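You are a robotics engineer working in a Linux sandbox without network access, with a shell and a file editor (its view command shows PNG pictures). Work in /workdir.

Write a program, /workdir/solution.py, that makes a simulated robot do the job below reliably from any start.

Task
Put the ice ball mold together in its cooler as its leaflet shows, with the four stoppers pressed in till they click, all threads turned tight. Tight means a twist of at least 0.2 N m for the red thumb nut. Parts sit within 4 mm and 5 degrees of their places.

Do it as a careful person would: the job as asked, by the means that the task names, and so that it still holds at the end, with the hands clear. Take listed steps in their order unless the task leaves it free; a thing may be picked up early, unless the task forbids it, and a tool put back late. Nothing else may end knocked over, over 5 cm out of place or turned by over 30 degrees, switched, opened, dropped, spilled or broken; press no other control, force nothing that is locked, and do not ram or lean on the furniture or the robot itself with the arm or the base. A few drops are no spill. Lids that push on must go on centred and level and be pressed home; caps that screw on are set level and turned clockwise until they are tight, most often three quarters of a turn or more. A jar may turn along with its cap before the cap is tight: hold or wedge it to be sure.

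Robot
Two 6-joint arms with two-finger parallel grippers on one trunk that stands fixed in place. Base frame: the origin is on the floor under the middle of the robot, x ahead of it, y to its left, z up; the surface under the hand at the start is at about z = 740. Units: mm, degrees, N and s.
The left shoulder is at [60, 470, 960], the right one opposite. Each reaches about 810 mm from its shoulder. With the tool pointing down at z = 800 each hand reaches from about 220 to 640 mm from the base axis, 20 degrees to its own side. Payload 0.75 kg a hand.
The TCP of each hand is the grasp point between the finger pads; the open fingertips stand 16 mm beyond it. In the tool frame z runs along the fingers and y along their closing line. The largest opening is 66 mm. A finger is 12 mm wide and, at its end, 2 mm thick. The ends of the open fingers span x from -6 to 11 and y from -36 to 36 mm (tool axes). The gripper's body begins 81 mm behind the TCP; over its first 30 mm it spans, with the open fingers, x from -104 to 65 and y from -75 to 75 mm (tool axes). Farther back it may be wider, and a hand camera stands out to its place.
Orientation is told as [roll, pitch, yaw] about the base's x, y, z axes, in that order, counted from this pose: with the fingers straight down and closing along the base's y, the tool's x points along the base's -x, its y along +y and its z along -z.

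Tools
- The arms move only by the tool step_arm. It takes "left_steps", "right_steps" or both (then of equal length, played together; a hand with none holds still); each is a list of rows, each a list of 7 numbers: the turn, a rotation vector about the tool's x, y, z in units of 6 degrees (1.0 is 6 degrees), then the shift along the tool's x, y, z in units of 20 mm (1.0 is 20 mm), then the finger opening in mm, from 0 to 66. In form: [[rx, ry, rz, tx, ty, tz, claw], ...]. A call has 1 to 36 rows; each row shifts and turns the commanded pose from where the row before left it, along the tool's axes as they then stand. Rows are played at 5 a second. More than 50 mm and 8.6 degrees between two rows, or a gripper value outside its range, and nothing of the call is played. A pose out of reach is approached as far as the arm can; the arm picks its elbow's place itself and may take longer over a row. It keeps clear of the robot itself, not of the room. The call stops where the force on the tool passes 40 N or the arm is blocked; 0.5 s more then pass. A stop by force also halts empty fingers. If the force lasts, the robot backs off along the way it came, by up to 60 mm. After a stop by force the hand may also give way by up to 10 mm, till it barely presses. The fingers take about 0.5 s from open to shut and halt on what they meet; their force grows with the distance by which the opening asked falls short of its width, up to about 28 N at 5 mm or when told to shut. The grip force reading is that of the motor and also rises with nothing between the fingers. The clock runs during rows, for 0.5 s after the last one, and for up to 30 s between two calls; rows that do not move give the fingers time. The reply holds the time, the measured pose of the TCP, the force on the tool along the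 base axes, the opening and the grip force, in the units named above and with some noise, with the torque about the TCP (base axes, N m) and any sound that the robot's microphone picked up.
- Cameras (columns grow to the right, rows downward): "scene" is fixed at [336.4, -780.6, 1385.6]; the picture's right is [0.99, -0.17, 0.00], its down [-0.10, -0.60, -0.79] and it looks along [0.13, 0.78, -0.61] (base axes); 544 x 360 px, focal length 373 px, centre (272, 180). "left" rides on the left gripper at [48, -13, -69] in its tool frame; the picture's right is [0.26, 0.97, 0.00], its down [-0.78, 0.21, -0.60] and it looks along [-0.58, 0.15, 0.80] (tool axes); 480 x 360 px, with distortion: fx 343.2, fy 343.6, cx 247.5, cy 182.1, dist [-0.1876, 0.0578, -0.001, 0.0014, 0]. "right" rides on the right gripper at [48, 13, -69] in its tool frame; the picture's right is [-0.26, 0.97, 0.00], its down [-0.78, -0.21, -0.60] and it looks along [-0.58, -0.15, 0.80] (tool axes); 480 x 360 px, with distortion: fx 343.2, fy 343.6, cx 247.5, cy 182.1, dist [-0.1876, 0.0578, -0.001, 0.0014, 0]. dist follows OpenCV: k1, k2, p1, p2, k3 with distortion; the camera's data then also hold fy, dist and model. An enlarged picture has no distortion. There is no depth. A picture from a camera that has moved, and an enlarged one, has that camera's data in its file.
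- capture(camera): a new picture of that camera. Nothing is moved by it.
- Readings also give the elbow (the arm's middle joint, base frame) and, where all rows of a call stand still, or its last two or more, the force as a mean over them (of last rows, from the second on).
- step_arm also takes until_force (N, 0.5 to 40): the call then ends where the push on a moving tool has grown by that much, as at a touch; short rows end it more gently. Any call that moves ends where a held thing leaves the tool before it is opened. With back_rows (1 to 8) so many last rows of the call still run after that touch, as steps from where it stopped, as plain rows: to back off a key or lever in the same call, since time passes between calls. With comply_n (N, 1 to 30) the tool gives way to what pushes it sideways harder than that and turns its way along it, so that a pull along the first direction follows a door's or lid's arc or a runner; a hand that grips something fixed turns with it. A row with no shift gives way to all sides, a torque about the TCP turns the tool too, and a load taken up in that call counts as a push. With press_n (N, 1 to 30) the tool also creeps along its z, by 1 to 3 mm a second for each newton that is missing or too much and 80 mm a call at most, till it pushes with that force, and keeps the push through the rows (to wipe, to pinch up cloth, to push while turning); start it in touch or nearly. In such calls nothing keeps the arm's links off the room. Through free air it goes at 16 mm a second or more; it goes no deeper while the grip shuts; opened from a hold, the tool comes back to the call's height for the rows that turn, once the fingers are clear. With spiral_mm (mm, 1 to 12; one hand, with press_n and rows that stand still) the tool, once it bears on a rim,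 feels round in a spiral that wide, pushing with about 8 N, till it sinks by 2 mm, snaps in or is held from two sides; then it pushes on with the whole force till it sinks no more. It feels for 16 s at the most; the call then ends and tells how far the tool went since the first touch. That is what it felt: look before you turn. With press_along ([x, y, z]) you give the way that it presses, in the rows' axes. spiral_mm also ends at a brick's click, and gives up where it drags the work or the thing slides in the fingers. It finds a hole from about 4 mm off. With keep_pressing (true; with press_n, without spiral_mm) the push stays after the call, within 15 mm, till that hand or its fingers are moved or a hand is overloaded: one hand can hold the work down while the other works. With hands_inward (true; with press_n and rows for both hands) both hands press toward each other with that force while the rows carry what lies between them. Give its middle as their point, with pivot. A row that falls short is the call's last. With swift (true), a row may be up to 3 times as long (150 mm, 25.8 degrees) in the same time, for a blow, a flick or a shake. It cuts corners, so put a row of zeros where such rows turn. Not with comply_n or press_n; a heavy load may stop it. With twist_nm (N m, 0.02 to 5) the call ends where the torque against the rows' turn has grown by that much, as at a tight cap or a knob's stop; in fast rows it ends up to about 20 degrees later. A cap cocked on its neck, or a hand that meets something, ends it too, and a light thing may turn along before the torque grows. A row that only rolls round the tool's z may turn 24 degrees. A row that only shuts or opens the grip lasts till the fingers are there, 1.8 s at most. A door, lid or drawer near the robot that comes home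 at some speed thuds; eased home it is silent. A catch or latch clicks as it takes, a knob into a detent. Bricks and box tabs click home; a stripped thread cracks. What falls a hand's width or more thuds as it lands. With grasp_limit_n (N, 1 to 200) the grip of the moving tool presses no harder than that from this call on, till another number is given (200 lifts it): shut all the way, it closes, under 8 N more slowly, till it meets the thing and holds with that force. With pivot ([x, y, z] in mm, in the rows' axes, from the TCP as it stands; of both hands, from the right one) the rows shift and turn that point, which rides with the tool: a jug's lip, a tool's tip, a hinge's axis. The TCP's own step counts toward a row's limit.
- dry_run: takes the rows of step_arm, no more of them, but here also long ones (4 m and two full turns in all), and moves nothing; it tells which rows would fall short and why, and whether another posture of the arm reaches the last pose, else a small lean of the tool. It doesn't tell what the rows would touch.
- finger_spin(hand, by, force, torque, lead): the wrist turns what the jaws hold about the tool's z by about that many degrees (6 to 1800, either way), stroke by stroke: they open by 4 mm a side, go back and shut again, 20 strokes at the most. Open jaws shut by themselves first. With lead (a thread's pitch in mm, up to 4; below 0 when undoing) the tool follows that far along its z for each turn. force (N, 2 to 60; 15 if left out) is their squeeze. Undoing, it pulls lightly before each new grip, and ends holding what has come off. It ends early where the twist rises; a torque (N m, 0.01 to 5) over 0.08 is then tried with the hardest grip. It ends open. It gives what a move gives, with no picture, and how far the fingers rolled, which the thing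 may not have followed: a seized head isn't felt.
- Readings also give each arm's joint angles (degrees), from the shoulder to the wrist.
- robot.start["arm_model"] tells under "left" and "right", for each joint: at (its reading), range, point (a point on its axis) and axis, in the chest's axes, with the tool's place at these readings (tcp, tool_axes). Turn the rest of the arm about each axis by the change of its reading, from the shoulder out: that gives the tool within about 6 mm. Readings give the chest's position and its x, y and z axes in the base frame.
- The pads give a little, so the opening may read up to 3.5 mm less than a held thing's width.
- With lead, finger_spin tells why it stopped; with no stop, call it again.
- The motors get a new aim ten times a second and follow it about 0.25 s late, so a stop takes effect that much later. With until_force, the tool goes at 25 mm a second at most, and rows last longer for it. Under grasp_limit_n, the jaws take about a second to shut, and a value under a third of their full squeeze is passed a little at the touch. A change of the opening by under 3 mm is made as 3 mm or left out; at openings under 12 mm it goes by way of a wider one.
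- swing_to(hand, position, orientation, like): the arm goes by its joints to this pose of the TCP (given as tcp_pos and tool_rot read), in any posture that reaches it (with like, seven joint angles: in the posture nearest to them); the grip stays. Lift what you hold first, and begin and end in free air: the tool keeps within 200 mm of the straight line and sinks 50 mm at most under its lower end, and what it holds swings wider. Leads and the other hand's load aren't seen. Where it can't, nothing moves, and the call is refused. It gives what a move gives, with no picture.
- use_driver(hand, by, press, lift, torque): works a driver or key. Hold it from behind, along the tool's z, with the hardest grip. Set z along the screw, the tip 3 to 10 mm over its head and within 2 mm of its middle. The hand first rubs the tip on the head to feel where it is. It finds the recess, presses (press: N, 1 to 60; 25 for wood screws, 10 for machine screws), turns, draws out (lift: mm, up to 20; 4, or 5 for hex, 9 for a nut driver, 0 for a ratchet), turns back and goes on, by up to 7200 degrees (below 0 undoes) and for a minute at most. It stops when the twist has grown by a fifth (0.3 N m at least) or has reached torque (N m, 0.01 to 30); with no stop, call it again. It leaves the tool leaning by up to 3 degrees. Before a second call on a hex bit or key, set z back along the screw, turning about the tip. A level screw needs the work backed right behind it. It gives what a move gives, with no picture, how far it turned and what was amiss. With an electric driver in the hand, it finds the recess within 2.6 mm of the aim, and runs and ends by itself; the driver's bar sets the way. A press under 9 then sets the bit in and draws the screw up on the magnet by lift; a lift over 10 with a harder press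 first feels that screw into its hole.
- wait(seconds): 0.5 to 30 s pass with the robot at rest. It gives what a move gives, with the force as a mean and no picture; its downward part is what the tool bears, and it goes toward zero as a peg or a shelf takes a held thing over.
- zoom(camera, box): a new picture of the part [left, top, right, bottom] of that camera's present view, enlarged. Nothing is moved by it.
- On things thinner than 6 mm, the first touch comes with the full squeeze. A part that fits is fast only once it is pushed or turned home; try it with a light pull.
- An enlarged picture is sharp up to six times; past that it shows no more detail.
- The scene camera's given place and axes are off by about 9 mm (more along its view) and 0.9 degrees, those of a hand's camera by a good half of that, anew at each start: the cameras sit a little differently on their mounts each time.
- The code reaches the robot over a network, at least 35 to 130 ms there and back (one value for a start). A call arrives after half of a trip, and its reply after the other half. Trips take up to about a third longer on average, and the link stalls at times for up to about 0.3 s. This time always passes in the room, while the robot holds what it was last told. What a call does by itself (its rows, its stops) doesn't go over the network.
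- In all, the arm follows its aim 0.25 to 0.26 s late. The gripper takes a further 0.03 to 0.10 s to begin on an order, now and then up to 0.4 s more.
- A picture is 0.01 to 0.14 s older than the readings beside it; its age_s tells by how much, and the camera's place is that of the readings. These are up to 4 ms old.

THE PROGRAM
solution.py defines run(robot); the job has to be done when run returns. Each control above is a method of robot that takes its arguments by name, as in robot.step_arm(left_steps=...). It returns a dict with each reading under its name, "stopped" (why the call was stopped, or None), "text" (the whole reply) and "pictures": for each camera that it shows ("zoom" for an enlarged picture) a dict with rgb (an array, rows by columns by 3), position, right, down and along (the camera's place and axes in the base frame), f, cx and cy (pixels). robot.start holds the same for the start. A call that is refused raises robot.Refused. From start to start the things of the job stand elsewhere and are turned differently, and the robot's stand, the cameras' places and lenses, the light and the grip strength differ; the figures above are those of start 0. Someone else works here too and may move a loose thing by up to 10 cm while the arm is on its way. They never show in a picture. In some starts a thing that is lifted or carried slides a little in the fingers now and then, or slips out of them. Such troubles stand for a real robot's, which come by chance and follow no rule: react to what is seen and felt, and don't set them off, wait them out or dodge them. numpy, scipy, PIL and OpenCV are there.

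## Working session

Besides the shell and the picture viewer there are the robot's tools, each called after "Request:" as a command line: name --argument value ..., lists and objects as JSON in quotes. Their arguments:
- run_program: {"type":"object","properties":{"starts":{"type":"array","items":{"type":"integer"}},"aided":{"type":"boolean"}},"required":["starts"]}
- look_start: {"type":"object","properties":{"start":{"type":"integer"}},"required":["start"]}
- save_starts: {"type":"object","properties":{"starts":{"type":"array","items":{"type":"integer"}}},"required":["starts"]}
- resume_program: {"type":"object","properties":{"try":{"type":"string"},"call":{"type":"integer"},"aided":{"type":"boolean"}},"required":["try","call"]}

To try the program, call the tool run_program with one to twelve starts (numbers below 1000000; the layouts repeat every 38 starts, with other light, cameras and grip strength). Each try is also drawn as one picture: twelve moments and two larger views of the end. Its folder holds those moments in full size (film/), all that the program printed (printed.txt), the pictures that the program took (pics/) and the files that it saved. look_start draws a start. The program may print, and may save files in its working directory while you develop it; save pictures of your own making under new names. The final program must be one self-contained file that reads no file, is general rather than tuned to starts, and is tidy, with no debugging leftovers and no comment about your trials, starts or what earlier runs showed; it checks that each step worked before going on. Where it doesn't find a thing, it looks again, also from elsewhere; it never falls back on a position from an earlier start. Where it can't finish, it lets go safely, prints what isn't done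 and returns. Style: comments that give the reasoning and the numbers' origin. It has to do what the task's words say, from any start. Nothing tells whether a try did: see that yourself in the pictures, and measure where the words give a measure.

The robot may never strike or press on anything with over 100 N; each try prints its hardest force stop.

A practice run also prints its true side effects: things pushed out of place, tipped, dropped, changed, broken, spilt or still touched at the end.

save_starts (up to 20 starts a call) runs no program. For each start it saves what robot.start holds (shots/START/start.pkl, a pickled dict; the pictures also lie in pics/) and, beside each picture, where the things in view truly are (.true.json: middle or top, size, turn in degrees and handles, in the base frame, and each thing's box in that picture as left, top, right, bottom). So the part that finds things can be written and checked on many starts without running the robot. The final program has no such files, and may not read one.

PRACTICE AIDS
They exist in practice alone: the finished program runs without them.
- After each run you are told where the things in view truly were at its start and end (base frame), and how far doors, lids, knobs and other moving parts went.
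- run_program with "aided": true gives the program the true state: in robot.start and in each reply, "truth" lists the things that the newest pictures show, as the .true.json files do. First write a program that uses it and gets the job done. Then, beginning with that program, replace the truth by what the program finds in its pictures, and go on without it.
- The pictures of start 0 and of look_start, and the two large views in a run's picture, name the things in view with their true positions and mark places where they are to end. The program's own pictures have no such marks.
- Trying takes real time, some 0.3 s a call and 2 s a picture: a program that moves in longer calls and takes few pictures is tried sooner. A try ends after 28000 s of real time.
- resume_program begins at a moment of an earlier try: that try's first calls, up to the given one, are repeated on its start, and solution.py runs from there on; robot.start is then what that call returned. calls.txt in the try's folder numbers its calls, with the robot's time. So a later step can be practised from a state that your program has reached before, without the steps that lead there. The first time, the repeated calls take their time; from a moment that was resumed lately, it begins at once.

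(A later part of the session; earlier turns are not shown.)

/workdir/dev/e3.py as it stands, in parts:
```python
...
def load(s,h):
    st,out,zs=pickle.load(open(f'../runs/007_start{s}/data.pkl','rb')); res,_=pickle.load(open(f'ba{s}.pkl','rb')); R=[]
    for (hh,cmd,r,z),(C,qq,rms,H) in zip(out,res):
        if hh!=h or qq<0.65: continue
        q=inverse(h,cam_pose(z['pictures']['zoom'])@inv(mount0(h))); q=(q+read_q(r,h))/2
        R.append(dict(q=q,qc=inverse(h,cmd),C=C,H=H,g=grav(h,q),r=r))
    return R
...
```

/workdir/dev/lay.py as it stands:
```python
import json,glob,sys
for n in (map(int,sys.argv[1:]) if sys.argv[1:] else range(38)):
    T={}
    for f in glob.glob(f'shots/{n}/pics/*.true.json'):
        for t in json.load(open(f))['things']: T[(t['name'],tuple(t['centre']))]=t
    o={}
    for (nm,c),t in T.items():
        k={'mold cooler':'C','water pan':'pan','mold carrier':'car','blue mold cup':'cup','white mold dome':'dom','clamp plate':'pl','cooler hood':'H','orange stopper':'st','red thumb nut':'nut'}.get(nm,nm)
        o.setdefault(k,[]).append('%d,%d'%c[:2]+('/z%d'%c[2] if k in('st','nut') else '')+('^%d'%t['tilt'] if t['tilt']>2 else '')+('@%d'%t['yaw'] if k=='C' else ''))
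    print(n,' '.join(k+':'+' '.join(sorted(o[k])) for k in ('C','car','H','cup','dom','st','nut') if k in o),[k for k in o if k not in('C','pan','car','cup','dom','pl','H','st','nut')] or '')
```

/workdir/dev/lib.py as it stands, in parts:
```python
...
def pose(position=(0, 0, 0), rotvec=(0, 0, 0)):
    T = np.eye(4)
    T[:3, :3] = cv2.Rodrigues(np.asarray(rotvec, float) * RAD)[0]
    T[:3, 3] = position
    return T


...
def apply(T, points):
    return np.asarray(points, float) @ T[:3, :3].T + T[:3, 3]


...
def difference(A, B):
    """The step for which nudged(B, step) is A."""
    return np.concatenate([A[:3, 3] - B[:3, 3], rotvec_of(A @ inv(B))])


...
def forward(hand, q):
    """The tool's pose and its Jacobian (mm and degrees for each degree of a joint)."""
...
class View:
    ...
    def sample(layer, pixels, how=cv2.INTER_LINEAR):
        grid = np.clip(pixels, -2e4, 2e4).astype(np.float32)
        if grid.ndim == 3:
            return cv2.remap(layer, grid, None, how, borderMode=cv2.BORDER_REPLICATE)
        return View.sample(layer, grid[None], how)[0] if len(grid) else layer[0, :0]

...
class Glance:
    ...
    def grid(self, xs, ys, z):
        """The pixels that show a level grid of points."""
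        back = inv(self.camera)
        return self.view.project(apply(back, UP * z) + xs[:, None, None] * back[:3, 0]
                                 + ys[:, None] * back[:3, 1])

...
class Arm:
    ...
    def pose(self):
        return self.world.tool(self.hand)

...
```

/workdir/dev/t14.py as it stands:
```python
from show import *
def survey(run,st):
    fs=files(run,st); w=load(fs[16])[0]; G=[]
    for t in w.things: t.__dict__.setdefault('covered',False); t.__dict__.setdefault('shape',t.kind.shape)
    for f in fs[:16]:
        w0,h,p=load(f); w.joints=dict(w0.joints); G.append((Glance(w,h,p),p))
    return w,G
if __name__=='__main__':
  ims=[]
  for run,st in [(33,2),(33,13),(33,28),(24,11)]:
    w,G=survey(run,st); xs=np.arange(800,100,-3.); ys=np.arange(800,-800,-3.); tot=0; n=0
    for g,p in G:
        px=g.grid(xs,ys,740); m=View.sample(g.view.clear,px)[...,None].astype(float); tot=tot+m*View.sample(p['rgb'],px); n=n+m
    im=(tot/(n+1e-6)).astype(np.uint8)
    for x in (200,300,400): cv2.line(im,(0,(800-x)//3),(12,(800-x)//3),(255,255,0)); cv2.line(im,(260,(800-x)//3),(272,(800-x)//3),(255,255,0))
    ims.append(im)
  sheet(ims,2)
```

View /workdir/dev/v/a.png

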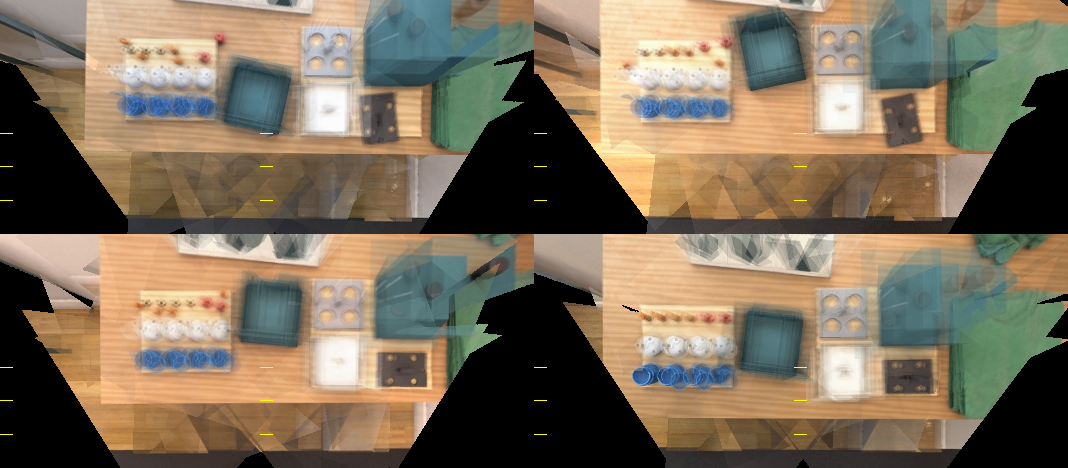

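```bash
cd /workdir; python3 dev/lay.py | cut -c1-260; python3 - <<'E'
import json
d=json.load(open('/workdir/shots/2/pics/000_scene.true.json')) if 0 else None
import glob
f=sorted(glob.glob('/workdir/shots/2/pics/*.true.json')); print(f)
for t in json.load(open([x for x in f if 'scene' in x][0]))['things']: print({k:v for k,v in t.items() if k!='box'})
E
```

```text
0 C:448,29@-91 car:537,-159 H:523,-349 cup:353,170 353,258 355,325 357,392 dom:431,188 433,255 435,322 437,389 st:515,315/z761 523,383/z756^90 527,436/z748^90 
1 C:427,87@-89 car:550,-114 H:541,-304 cup:388,430 389,363 390,296 392,229 dom:468,431 469,364 470,297 472,230 st:548,444/z761 549,360/z761 549,402/z761 
2 C:499,33@168 car:637,-175 H:625,-365 cup:475,189 475,256 475,323 475,390 dom:555,189 555,256 555,323 555,390 st:605,266/z756^90 618,369/z756^90 656,413/z756^90 
3 C:582,-66@-91 car:598,-267 H:585,-457 cup:425,156 425,223 425,290 425,89 dom:505,156 505,223 505,290 505,89 st:557,259/z756^90 570,370/z748^90 623,76/z756^90 
4 C:527,16@-89 car:639,-172 H:628,-362 cup:452,375 454,308 457,241 460,174 dom:532,378 534,311 537,244 540,177 st:583,335/z756^90 613,352/z761 637,445/z748^90 
5 C:517,89@-5 car:524,-104 H:523,-294 cup:338,203 356,301 356,368 357,435 dom:435,233 436,300 436,367 437,434 st:528,460/z756^90 530,388/z756^90 537,312/z756^90 
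6 C:544,95@-92 car:598,-105 H:583,-294 cup:425,239 425,306 425,373 425,440 dom:505,239 505,306 505,373 505,440 st:556,450/z756^90 585,368/z761 585,410/z761 
7 C:531,29@170 car:546,-170 H:533,-360 cup:348,144^24 366,322 369,389 370,235 dom:440,185 443,252 446,318 449,385 st:511,302/z756^90 528,352/z761 574,426/z748^90 
8 C:461,-64@-92 car:537,-275 H:525,-465 cup:377,91 380,158 383,225 386,292 dom:457,87 460,154 463,221 466,288 st:542,213/z761 544,254/z761 546,296/z761 
9 C:505,30@-90 car:576,-182 H:575,-365 cup:418,160 425,256 425,323 425,390 dom:505,189 505,256 505,323 505,390 st:560,426/z756^89 585,360/z761 600,308/z756^90 
10 C:468,35@-89 car:547,-159 H:531,-349 cup:345,182 349,249 352,316 356,383 dom:425,178 428,245 432,312 436,378 st:505,440/z748^90 512,302/z761 514,344/z761 
11 C:464,93@-7 car:552,-118 H:544,-308 cup:375,239 375,306 375,373 375,440 dom:455,239 455,306 455,373 455,440 st:535,368/z761 535,410/z761 535,452/z761 
12 C:469,77@-87 car:569,-111 H:562,-301 cup:412,239 414,306 416,373 418,440 dom:492,236 494,303 496,370 498,437 st:545,373/z756^90 556,455/z756^90 568,427/z756^90 
13 C:629,82@12 car:643,-118 H:617,-291 cup:475,239 475,306 475,373 475,440 dom:555,239 555,306 555,373 555,440 st:603,513/z748^90 608,240/z756^90 635,368/z761 
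14 C:455,-20@-90 car:532,-206 H:515,-393 cup:342,115 375,206 375,273 375,340 dom:455,206 455,273 455,340 471,109 st:511,275/z756^90 535,310/z761 573,446/z748^90 
15 C:557,-73@-91 car:551,-252 H:575,-465 cup:396,69 425,156 425,223 425,290 dom:505,156 505,223 505,290 505,89 st:567,326/z756^89 585,218/z761 585,260/z761 
16 C:500,-35@-90 car:526,-223 H:512,-413 cup:375,139 375,206 375,273 375,340 dom:455,139 455,206 455,273 455,340 st:535,268/z761 535,310/z761 535,352/z761 
17 C:412,-18@4 car:524,-220 H:515,-410 cup:361,135 362,202 363,269 365,336 dom:441,133 442,200 443,267 445,334 st:495,310/z756^90 513,363/z756^90 532,323/z756^90 
18 C:443,139@-102 car:516,-58 H:505,-249 cup:375,289 375,356 375,423 375,490 dom:455,289 455,356 455,423 455,490 st:535,418/z761 535,460/z761 574,556/z748^90 
19 C:407,32@168 car:546,-165 H:535,-355 cup:375,189 375,256 375,323 375,390 dom:455,189 455,256 455,323 455,390 st:506,367/z756^90 518,417/z756^90 536,297/z756^90 
20 C:523,42@89 car:608,-144 H:605,-334 cup:425,189 425,256 425,323 425,390 dom:505,189 505,256 505,323 505,390 st:585,318/z761 585,360/z761 593,424/z756^90 
21 C:441,-12@-91 car:510,-208 H:502,-398 cup:373,141 374,208 376,275 377,342 dom:453,139 454,206 456,273 457,340 st:511,261/z756^90 537,308/z761 575,365/z756^92 
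22 C:521,36@-92 car:595,-167 H:582,-357 cup:413,385 414,318 415,251 416,184 dom:493,386 494,319 495,252 496,185 st:573,357/z761 590,320/z756^90 592,407/z756^90 
23 C:526,31@167 car:587,-175 H:575,-365 cup:425,189 425,256 425,323 425,390 dom:505,189 505,256 505,323 505,390 st:583,421/z756^90 585,360/z761 593,297/z756^90 
24 C:542,146@-92 car:602,-44 H:576,-253 cup:425,289 425,356 425,423 425,490 dom:505,289 505,356 505,423 505,490 st:585,460/z761 602,401/z756^90 603,505/z756^90 
25 C:452,124@-100 car:595,-70 H:584,-260 cup:406,482 411,416 417,349 422,282 dom:486,489 491,422 497,355 502,289 st:554,408/z756^90 582,293/z756^90 590,370/z756^90 
26 C:552,118@176 car:587,-75 H:575,-265 cup:404,273 425,356 425,423 425,490 dom:505,289 505,356 505,423 505,490 st:585,418/z761 585,460/z761 585,502/z761 
27 C:474,33@-92 car:598,-167 H:588,-357 cup:420,385 424,318 428,251 432,184 dom:500,389 504,323 508,256 512,189 st:559,316/z756^90 571,269/z756^90 579,406/z761 
28 C:550,-14@84 car:579,-212 H:563,-401 cup:425,139 425,206 425,273 425,340 dom:505,139 505,206 505,273 505,340 st:558,278/z756^90 563,315/z756^90 578,375/z756^89 
29 C:448,21@-84 car:587,-175 H:575,-365 cup:412,378 415,311 419,244 422,177 dom:492,382 495,315 499,248 502,182 st:566,170/z756^90 573,357/z761 623,444/z748^90 
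30 C:463,82@-103 car:579,-119 H:567,-309 cup:425,239 425,306 425,373 425,440 dom:505,239 505,306 505,373 505,440 st:585,410/z761 635,478/z748^90 637,192/z748^90 
31 C:592,110@5 car:587,-75 H:575,-265 cup:392,270 425,356 425,423 425,490 dom:505,356 505,423 505,490 517,242^13 st:585,418/z761 585,460/z761 637,529/z748^90 
32 C:455,30@-90 car:511,-160 H:499,-350 cup:361,165 375,256 375,323 375,390 dom:455,256 455,323 455,390 473,157 st:516,426/z756^89 535,318/z761 535,360/z761 
33 C:505,-70@-90 car:570,-252 H:560,-442 cup:425,156 425,223 425,290 425,89 dom:505,156 505,223 505,290 505,89 st:561,318/z756^90 585,218/z761 585,260/z761 
34 C:473,-28@-87 car:563,-216 H:548,-406 cup:365,138 365,205 365,272 365,339 dom:445,137 445,204 445,271 445,338 st:525,266/z761 525,308/z761 526,350/z761 
35 C:405,-16@-98 car:537,-225 H:525,-415 cup:375,139 375,206 375,273 375,340 dom:455,139 455,206 455,273 455,340 st:535,268/z761 535,310/z761 584,103/z748^90 
36 C:508,-36@88 car:587,-225 H:575,-415 cup:425,139 425,206 425,273 425,340 dom:505,139 505,206 505,273 505,340 st:585,268/z761 585,310/z761 602,384/z748^90 
37 C:440,-25@-175 car:577,-217 H:568,-407 cup:425,139 425,206 425,273 425,340 dom:505,139 505,206 505,273 505,340 st:566,325/z756^90 577,422/z748^90 604,278/z756^90 
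['/workdir/shots/2/pics/000_left.true.json', '/workdir/shots/2/pics/000_right.true.json', '/workdir/shots/2/pics/000_scene.true.json']
{'name': 'mold cooler', 'centre': [499.0, 33.0, 768.0], 'size': [170.0, 170.0, 56.0], 'yaw': 168.0, 'tilt': 0, 'foot_top_z': [740.0, 796.0]}
{'name': 'water pan', 'centre': [473.0, -175.0, 763.0], 'size': [142.0, 142.0, 30.0], 'yaw': -90.0, 'tilt': 0, 'foot_top_z': [748.0, 778.0]}
{'name': 'mold carrier', 'centre': [637.0, -175.0, 789.0], 'size': [142.0, 142.0, 82.0], 'yaw': -90.0, 'tilt': 0, 'foot_top_z': [748.0, 830.0]}
{'name': 'blue mold cup', 'centre': [475.0, 390.0, 766.0], 'size': [56.0, 56.0, 36.0], 'yaw': -90.0, 'tilt': 0, 'foot_top_z': [748.0, 784.0]}
{'name': 'white mold dome', 'centre': [555.0, 390.0, 770.0], 'size': [56.0, 56.0, 45.0], 'yaw': -90.0, 'tilt': 0, 'foot_top_z': [748.0, 793.0]}
{'name': 'blue mold cup', 'centre': [475.0, 323.0, 766.0], 'size': [56.0, 56.0, 36.0], 'yaw': -90.0, 'tilt': 0, 'foot_top_z': [748.0, 784.0]}
{'name': 'white mold dome', 'centre': [555.0, 323.0, 770.0], 'size': [56.0, 56.0, 45.0], 'yaw': -90.0, 'tilt': 0, 'foot_top_z': [748.0, 793.0]}
{'name': 'blue mold cup', 'centre': [475.0, 256.0, 766.0], 'size': [56.0, 56.0, 36.0], 'yaw': -90.0, 'tilt': 0, 'foot_top_z': [748.0, 784.0]}
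{'name': 'white mold dome', 'centre': [555.0, 256.0, 770.0], 'size': [56.0, 56.0, 45.0], 'yaw': -90.0, 'tilt': 0, 'foot_top_z': [748.0, 793.0]}
{'name': 'blue mold cup', 'centre': [475.0, 189.0, 766.0], 'size': [56.0, 56.0, 36.0], 'yaw': -90.0, 'tilt': 0, 'foot_top_z': [748.0, 784.0]}
{'name': 'white mold dome', 'centre': [555.0, 189.0, 770.0], 'size': [56.0, 56.0, 45.0], 'yaw': -90.0, 'tilt': 0, 'foot_top_z': [748.0, 793.0]}
{'name': 'clamp plate', 'centre': [447.0, -328.0, 761.0], 'size': [140.0, 100.0, 26.0], 'yaw': 7.0, 'tilt': 0, 'foot_top_z': [748.0, 774.0]}
{'name': 'cooler hood', 'centre': [625.0, -365.0, 808.0], 'size': [170.0, 170.0, 120.0], 'yaw': -90.0, 'tilt': 0, 'foot_top_z': [748.0, 868.0]}
{'name': 'orange stopper', 'centre': [656.0, 413.0, 756.0], 'size': [16.0, 16.0, 23.0], 'yaw': -131.0, 'tilt': 90, 'foot_top_z': [748.0, 764.0]}
{'name': 'orange stopper', 'centre': [618.0, 369.0, 756.0], 'size': [16.0, 16.0, 23.0], 'yaw': 72.0, 'tilt': 90, 'foot_top_z': [748.0, 764.0]}
{'name': 'orange stopper', 'centre': [605.0, 266.0, 756.0], 'size': [16.0, 16.0, 23.0], 'yaw': 120.0, 'tilt': 90, 'foot_top_z': [748.0, 764.0]}
```

```bash
cd /workdir/dev; export OMP_NUM_THREADS=1 OPENBLAS_NUM_THREADS=1; cat > t15.py <<'E'
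from t14 import *
def likely_front(glances, behind, dbg=False):
    xs, ys = np.arange(behind - 150, behind - 10, 1.5), np.arange(-400, 400, 4.0)
    total = count = 0.0
    for glance in glances:
        view, pixels = glance.view, glance.grid(xs, ys, TABLE)
        shown = cv2.erode(view.sample(view.clear, pixels), np.ones((5, 3)))[..., None]
        light = np.log(view.sample(view.image, pixels) + 8)
        total, count = total + shown * np.tanh(np.gradient(light, axis=0) / 0.06), count + shown
    score=norm((total/(count+1)).mean(axis=1),axis=1)
    if dbg:
        s2=norm(cv2.blur(total/(count+1),(25,1)),axis=2); print([xs[s2[:,j].argmax()].round() for j in range(12,200,25)])
    k=score.argmax(); return xs[k], score[k], score[abs(xs-xs[k])>8].max()
for run,st in [(15,1),(15,7),(16,104),(16,39),(16,43),(16,45),(16,52),(16,60),(16,69),(16,78),(18,8),(24,1),(33,2),(33,13),(33,28),(33,31),(24,11)]:
    try:
        w,G=survey(run,st)
        b=w.all(LARGE_BOARD)[0]
        fr=apply(b.pose,b.shape.point)[:,0].min() if b.pose is not None else w.all(HOOD)[0].pose[0,3]-230
        print(run,st,round(fr),np.round(likely_front(G,fr,True),2))
    except Exception as e: print(run,st,repr(e))
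E
python3 t15.py
```

```text
15 1 AttributeError("'tuple' object has no attribute 'view'")
15 7 AttributeError("'tuple' object has no attribute 'view'")
16 104 AttributeError("'tuple' object has no attribute 'view'")
16 39 AttributeError("'tuple' object has no attribute 'view'")
16 43 AttributeError("'tuple' object has no attribute 'view'")
16 45 AttributeError("'tuple' object has no attribute 'view'")
16 52 AttributeError("'tuple' object has no attribute 'view'")
16 60 AttributeError("'tuple' object has no attribute 'view'")
16 69 AttributeError("'tuple' object has no attribute 'view'")
16 78 AttributeError("'tuple' object has no attribute 'view'")
18 8 AttributeError("'tuple' object has no attribute 'view'")
24 1 AttributeError("'tuple' object has no attribute 'view'")
33 2 AttributeError("'tuple' object has no attribute 'view'")
33 13 AttributeError("'tuple' object has no attribute 'view'")
33 28 AttributeError("'tuple' object has no attribute 'view'")
33 31 AttributeError("'tuple' object has no attribute 'view'")
24 11 AttributeError("'tuple' object has no attribute 'view'")
```

```bash
cd /workdir/dev; export OMP_NUM_THREADS=1 OPENBLAS_NUM_THREADS=1; sed -i 's/likely_front(G,fr,True)/likely_front([g for g,p in G],fr,True)/' t15.py; python3 t15.py
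```

```text
[np.float64(242.0), np.float64(243.0), np.float64(243.0), np.float64(245.0), np.float64(246.0), np.float64(245.0), np.float64(245.0), np.float64(246.0)]
15 1 315 [243.3    1.03   0.14]
[np.float64(248.0), np.float64(246.0), np.float64(246.0), np.float64(246.0), np.float64(245.0), np.float64(245.0), np.float64(243.0), np.float64(243.0)]
15 7 309 [244.65   0.96   0.22]
[np.float64(298.0), np.float64(297.0), np.float64(297.0), np.float64(297.0), np.float64(297.0), np.float64(297.0), np.float64(297.0), np.float64(295.0)]
16 104 340 [296.97   1.22   0.12]
[np.float64(244.0), np.float64(245.0), np.float64(245.0), np.float64(245.0), np.float64(247.0), np.float64(247.0), np.float64(247.0), np.float64(247.0)]
16 39 314 [245.02   1.13   0.13]
[np.float64(244.0), np.float64(147.0), np.float64(244.0), np.float64(246.0), np.float64(246.0), np.float64(246.0), np.float64(246.0), np.float64(247.0)]
16 43 297 [245.77   1.02   0.74]
[np.float64(247.0), np.float64(245.0), np.float64(245.0), np.float64(245.0), np.float64(245.0), np.float64(244.0), np.float64(244.0), np.float64(244.0)]
16 45 308 [245.22   1.08   0.21]
[np.float64(247.0), np.float64(245.0), np.float64(245.0), np.float64(245.0), np.float64(244.0), np.float64(244.0), np.float64(244.0), np.float64(242.0)]
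16 52 292 [243.63   0.99   0.75]
[np.float64(286.0), np.float64(283.0), np.float64(283.0), np.float64(283.0), np.float64(283.0), np.float64(282.0), np.float64(283.0), np.float64(301.0)]
16 60 346 [283.09   0.72   0.17]
[np.float64(292.0), np.float64(292.0), np.float64(292.0), np.float64(291.0), np.float64(292.0), np.float64(292.0), np.float64(292.0), np.float64(292.0)]
16 69 346 [292.24   1.06   0.14]
[np.float64(342.0), np.float64(345.0), np.float64(345.0), np.float64(346.0), np.float64(348.0), np.float64(348.0), np.float64(349.0), np.float64(349.0)]
16 78 397 [346.12   0.79   0.24]
[np.float64(246.0), np.float64(152.0), np.float64(245.0), np.float64(246.0), np.float64(245.0), np.float64(245.0), np.float64(243.0), np.float64(243.0)]
18 8 297 [244.86   1.13   0.54]
[np.float64(246.0), np.float64(246.0), np.float64(246.0), np.float64(246.0), np.float64(247.0), np.float64(247.0), np.float64(247.0), np.float64(249.0)]
24 1 312 [247.1    1.1    0.11]
[np.float64(340.0), np.float64(340.0), np.float64(340.0), np.float64(343.0), np.float64(344.0), np.float64(344.0), np.float64(346.0), np.float64(347.0)]
33 2 392 [341.46   0.79   0.21]
[np.float64(339.0), np.float64(339.0), np.float64(339.0), np.float64(341.0), np.float64(341.0), np.float64(341.0), np.float64(341.0), np.float64(341.0)]
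33 13 399 [340.89   1.14   0.15]
[np.float64(295.0), np.float64(295.0), np.float64(295.0), np.float64(295.0), np.float64(294.0), np.float64(294.0), np.float64(294.0), np.float64(294.0)]
33 28 337 [293.93   1.11   0.13]
[np.float64(292.0), np.float64(292.0), np.float64(291.0), np.float64(291.0), np.float64(289.0), np.float64(291.0), np.float64(289.0), np.float64(289.0)]
33 31 345 [290.54   1.14   0.14]
[np.float64(246.0), np.float64(248.0), np.float64(248.0), np.float64(248.0), np.float64(249.0), np.float64(249.0), np.float64(249.0), np.float64(251.0)]
24 11 315 [247.5    0.94   0.12]
```

```bash
cd /workdir/dev; awk '$1>=150 && $1<=312' /workdir/runs/033_start28/log.txt | grep -vE "sees|miss |try " | cut -c1-150 | head -120
```

```text
 150  290    down 0.0 6 [ 0.65  0.34  0.58  0.25 -0.02  0.22]
 155  295    rests False [0.14 0.44 0.43]
 155  295 == checkpoint 155 4 setting a cup in its place
 155  295 plan cup left 0.8 [426.4  207.19 747.74] 0 lean 10 10 to [376.14 -27.42 780.89] False
 166  324    took cup gap 43.2 [-0.01 -0.61  0.19 -0.3  -0.12  0.2 ]
 168  325    load cup True gap 42.1 [-1.87  0.2   0.64  0.01 -2.94  0.19]
 170  332    load cup True gap 42.1 [-0.3   0.01  0.18  0.12 -0.32  0.16]
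 191  348    above [-0.93 -2.78  0.96 -0.42 -0.11  0.03]
 192  349    down 1.5 0 [ 0.34 -4.33  4.47 -0.82 -0.45 -0.4 ]
 193  350    down 1.5 3 [ 0.08 -3.97  4.23 -0.62 -0.29 -0.44]
 194  352    down 1.5 6 [ 2.5   0.94 -0.62 -0.18  0.59  1.29]
 195  353    down 0.0 0 [ 2.49  1.14  0.88 -0.25  0.59  1.61]
 196  354    down 0.0 3 [ 2.87  1.24  0.72 -0.26  0.61  1.67]
 197  355    down 0.0 6 [ 2.93  1.56  0.43 -0.15  0.69  1.67]
 202  360    rests False [1.75 2.76 2.15]
 202  360 SETBACK the cup doesn't sit in its place
 202  360 plan cup right 0.8 [379.11 -25.6  783.71] 2 lean 2 0 to [377.46 -25.   780.95] False
 205  373 SETBACK the cup isn't where it was
 205  373 plan cup right 0.6 [378.52 -12.66 783.6 ] 2 lean 3 5 to [377.48 -24.98 780.94] False
 213  384    took cup gap 45.3 [ 0.73  0.81 -0.46  0.26 -0.3  -0.13]
 215  388    load cup False gap 40.9 [0. 0. 0. 0. 0. 0.]
 218  399    load cup False gap 40.9 [0. 0. 0. 0. 0. 0.]
 227  405    above [ 0.51 -0.53 -0.23  0.08 -0.08 -0.14]
 228  406    down 1.5 0 [ 1.93  1.73  2.9   0.65 -0.4  -0.18]
 229  407    down 1.5 3 [ 1.67  1.86  1.72  0.36 -0.3  -0.08]
 230  409    down 0.0 0 [ 1.6   1.79  3.2   0.35 -0.29 -0.07]
 231  410    down 0.0 3 [ 1.79  3.04  2.14  0.7  -0.52 -0.05]
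 232  411    down 0.0 6 [ 1.7   2.96  2.04  0.68 -0.5  -0.05]
 237  416    rests True [2.98 2.04 0.85]
 237  416 SETBACK the cup doesn't sit in its place
 240  424 plan cup right 0.7 [378.95 -25.52 783.71] 3 lean 2 5 to [377.06 -23.63 780.82] False
 248  441    took cup gap 42.6 [ 3.02  2.16  2.98  0.54 -0.47 -0.08]
 250  445    load cup True gap 41.4 [ 0.2  -3.17 -1.36  7.18 -1.28  0.09]
 252  448    load cup True gap 41.4 [-0.02 -0.44 -0.53  0.82 -2.3   0.45]
 264  456    above [0.73 0.17 0.21 0.12 0.12 0.05]
 265  458    down 1.5 0 [ 0.49  2.13  3.46  0.49 -0.16  0.07]
 266  459    down 1.5 3 [ 0.47  2.36  2.88  0.64 -0.21  0.12]
 267  460    down 1.5 6 [ 0.69  2.23  2.67  0.62 -0.29  0.15]
 276  468    above [ 0.08  0.2   0.96  0.09  0.02 -0.02]
 277  469    down 1.5 0 [-0.06  0.39  2.71  0.17  0.02  0.02]
 278  470    down 1.5 3 [ 0.1   0.43  2.59  0.21 -0.    0.04]
 279  471    down 1.5 6 [0.1  0.42 2.51 0.21 0.   0.04]
 286  476    above [-0.23 -0.09  0.28  0.29  0.02 -0.05]
 287  477    down 1.5 0 [ 0.04  0.95  4.13  0.45 -0.05 -0.06]
 288  479    down 1.5 3 [-0.07  1.01  3.96  0.44 -0.07  0.04]
 289  480    down 1.5 6 [ 0.32  1.55  3.34  0.53 -0.05 -0.04]
 301  489    above [-0.98 -1.35 -2.58 -0.24  0.04  0.12]
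 302  490    down 1.5 0 [-0.96  0.27  0.78 -0.01  0.14  0.24]
 303  491    down 0.0 0 [ 0.61  0.8   1.53  0.36 -0.23 -0.13]
 304  492    down 0.0 3 [ 0.57  0.74  1.43  0.31 -0.15 -0.42]
 305  493    down 0.0 6 [ 0.43  0.65  1.43  0.3  -0.03 -0.43]
 310  498    rests False [1.03 0.43 0.04]
 310  498 == checkpoint 310 5 setting a cup in its place
 310  498 plan cup left 0.4 [426.26 274.6  748.35] 0 lean 5 5 to [308.97 -16.06 780.96] False
```

```bash
cd /workdir/dev; export OMP_NUM_THREADS=1 OPENBLAS_NUM_THREADS=1; awk '$1>=168 && $1<=203' /workdir/runs/033_start28/log.txt | cut -c1-150; python3 show.py 33 28 170-205 c=3; python3 - <<'E'
import pickle,numpy as np
from lib import *
f=open('/workdir/runs/033_start28/moves.pkl','rb')
while 1:
    try: m=pickle.load(f)
    except EOFError: break
    if 168<=m['n']<=198:
        h=m['hand']; print(m['n'],h,m['known'],'err',difference(forward(h,m['q'])[0],forward(h,m['path'][-1])[0]),'q',m['q'].round(0),'bias',m['bias'],m['F'])
E
```

```text
 168  325    load cup True gap 42.1 [-1.87  0.2   0.64  0.01 -2.94  0.19]
 170  332    load cup True gap 42.1 [-0.3   0.01  0.18  0.12 -0.32  0.16]
 171  332      right sees True 2 / 3
 172  332      left sees True 2 / 3
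 182  341      right sees True 2 / 3
 183  341      left sees True 2 / 3
 191  348    above [-0.93 -2.78  0.96 -0.42 -0.11  0.03]
 192  349    down 1.5 0 [ 0.34 -4.33  4.47 -0.82 -0.45 -0.4 ]
 193  350    down 1.5 3 [ 0.08 -3.97  4.23 -0.62 -0.29 -0.44]
 194  352    down 1.5 6 [ 2.5   0.94 -0.62 -0.18  0.59  1.29]
 195  353    down 0.0 0 [ 2.49  1.14  0.88 -0.25  0.59  1.61]
 196  354    down 0.0 3 [ 2.87  1.24  0.72 -0.26  0.61  1.67]
 197  355    down 0.0 6 [ 2.93  1.56  0.43 -0.15  0.69  1.67]
 201  360      right sees True 2 / 3
 202  360      left sees True 2 / 3
 202  360    rests False [1.75 2.76 2.15]
 202  360 SETBACK the cup doesn't sit in its place
 202  360 plan cup right 0.8 [379.11 -25.6  783.71] 2 lean 2 0 to [377.46 -25.   780.95] False
169 left True err [-1.58 -0.17 -0.47 -0.15  0.13 -0.12] q [ -56.   47.   60.   -7.   63. -142.] bias [ 0.01  0.26  0.02 -0.21 -0.32  0.18] [1.3, -1.5, 3.9]
173 left True err [-2.07 -3.35  2.69 -0.41 -0.29 -0.58] q [ -56.   48.   60.   -8.   61. -141.] bias [ 0.01  0.26  0.02 -0.21 -0.32  0.18] [-3.1, 2.8, 6.2]
174 left True err [-2.23 -3.71  2.54 -0.64 -0.16 -0.68] q [ -56.   48.   60.   -8.   61. -140.] bias [ 0.14  0.31  0.08 -0.19 -0.27  0.07] [-0.5, -1.3, 5.4]
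175 left True err [-2.24 -3.54  2.51 -0.6  -0.16 -0.72] q [ -56.   48.   60.   -8.   61. -140.] bias [ 0.24  0.37  0.12 -0.03 -0.17 -0.24] [-4.1, 4.7, 4.2]
176 left True err [-2.22 -3.54  2.43 -0.55 -0.23 -0.68] q [ -56.   48.   60.   -8.   61. -141.] bias [ 0.34  0.43  0.15  0.1  -0.08 -0.58] [2.6, -6.7, 5.1]
177 left True err [-2.57 -3.02  2.4  -0.25 -0.31 -0.85] q [ -56.   48.   60.   -8.   61. -141.] bias [ 0.45  0.49  0.18  0.19  0.01 -0.85] [-5.2, 3.0, 4.6]
178 left True err [-2.54 -3.25  2.32 -0.36 -0.27 -0.62] q [ -56.   48.   60.   -8.   61. -141.] bias [ 0.63  0.54  0.23  0.18  0.02 -1.09] [2.5, -7.6, 6.1]
179 left True err [-2.64 -3.17  2.38 -0.33 -0.25 -0.56] q [ -56.   48.   60.   -8.   61. -141.] bias [ 0.79  0.6   0.26  0.2   0.08 -1.19] [-4.8, 2.7, 6.1]
180 left True err [-2.62 -3.11  2.34 -0.29 -0.22 -0.57] q [ -56.   48.   60.   -8.   61. -141.] bias [ 0.96  0.67  0.28  0.2   0.13 -1.26] [0.0, -5.1, 7.3]
181 left True err [-2.45 -3.24  2.33 -0.37 -0.22 -0.33] q [ -56.   48.   60.   -8.   61. -141.] bias [ 1.13  0.72  0.34  0.21  0.14 -1.33] [3.2, -10.1, 9.1]
184 left True err [-0.78 -1.6   1.14  0.89 -0.5   0.2 ] q [ -56.   50.   57.   -5.   65. -144.] bias [ 1.04  1.48 -1.02  1.86  1.89 -2.43] [-8.3, 6.0, 6.4]
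185 left True err [-1.07 -0.57  2.27  0.59 -0.66 -0.16] q [ -56.   49.   58.   -5.   64. -143.] bias [ 1.29  1.25 -0.17  1.06  1.1  -1.66] [9.9, -21.2, 2.4]
186 left True err [-1.69 -1.66  1.9   0.07 -0.15 -0.5 ] q [ -56.   50.   58.   -6.   64. -142.] bias [ 1.5   1.29 -0.07  0.37  0.85 -1.29] [-4.1, -0.6, 10.3]
187 left True err [-1.72 -1.76  1.93  0.05 -0.14 -0.43] q [ -56.   50.   58.   -6.   64. -142.] bias [ 1.6   1.3   0.06  0.32  0.71 -1.34] [1.4, -9.2, 8.6]
188 left True err [-1.67 -1.67  1.92  0.05 -0.13 -0.46] q [ -56.   50.   58.   -6.   64. -142.] bias [ 1.69  1.31  0.2   0.27  0.57 -1.37] [-1.2, -5.2, 8.3]
189 left True err [-1.63 -1.66  2.01  0.   -0.06 -0.36] q [ -56.   50.   58.   -6.   64. -142.] bias [ 1.79  1.32  0.33  0.22  0.44 -1.42] [-1.5, -4.8, 10.1]
190 left True err [-1.27 -2.13  1.77 -0.16 -0.12 -0.11] q [ -56.   50.   58.   -6.   64. -143.] bias [ 1.87  1.33  0.46  0.2   0.3  -1.44] [2.3, -11.5, 11.3]
191 left True err [-1.04 -2.54  0.9  -0.42 -0.11  0.02] q [ -56.   50.   58.   -6.   63. -143.] bias [ 1.95  1.34  0.55  0.19  0.26 -1.39] [5.1, -16.4, 11.6]
192 left True err [ 0.04 -3.87  4.36 -0.82 -0.44 -0.41] q [ -56.   50.   58.   -6.   62. -142.] bias [ 1.95  1.34  0.55  0.19  0.26 -1.39] [3.7, -12.7, 14.6]
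193 left True err [-0.11 -3.61  4.14 -0.61 -0.28 -0.44] q [ -56.   50.   58.   -6.   63. -142.] bias [ 1.95  1.34  0.55  0.19  0.26 -1.39] [-5.0, -0.8, 14.4]
194 left True err [ 2.77  1.04 -0.67 -0.19  0.58  1.3 ] q [ -55.   50.   58.   -6.   63. -143.] bias [ 1.95  1.34  0.55  0.19  0.26 -1.39] [-2.6, -2.8, 12.9]
195 left True err [ 2.72  1.29  0.83 -0.26  0.58  1.62] q [ -55.   50.   58.   -6.   63. -144.] bias [ 1.95  1.34  0.55  0.19  0.26 -1.39] [4.6, -12.4, 6.9]
196 left True err [ 3.11  1.39  0.67 -0.26  0.6   1.68] q [ -55.   50.   58.   -6.   63. -144.] bias [ 1.95  1.34  0.55  0.19  0.26 -1.39] [-7.3, 6.1, 15.4]
197 left True err [ 3.23  1.65  0.38 -0.16  0.67  1.68] q [ -55.   50.   58.   -6.   63. -144.] bias [ 1.95  1.34  0.55  0.19  0.26 -1.39] [0.0, -4.7, 17.2]
```

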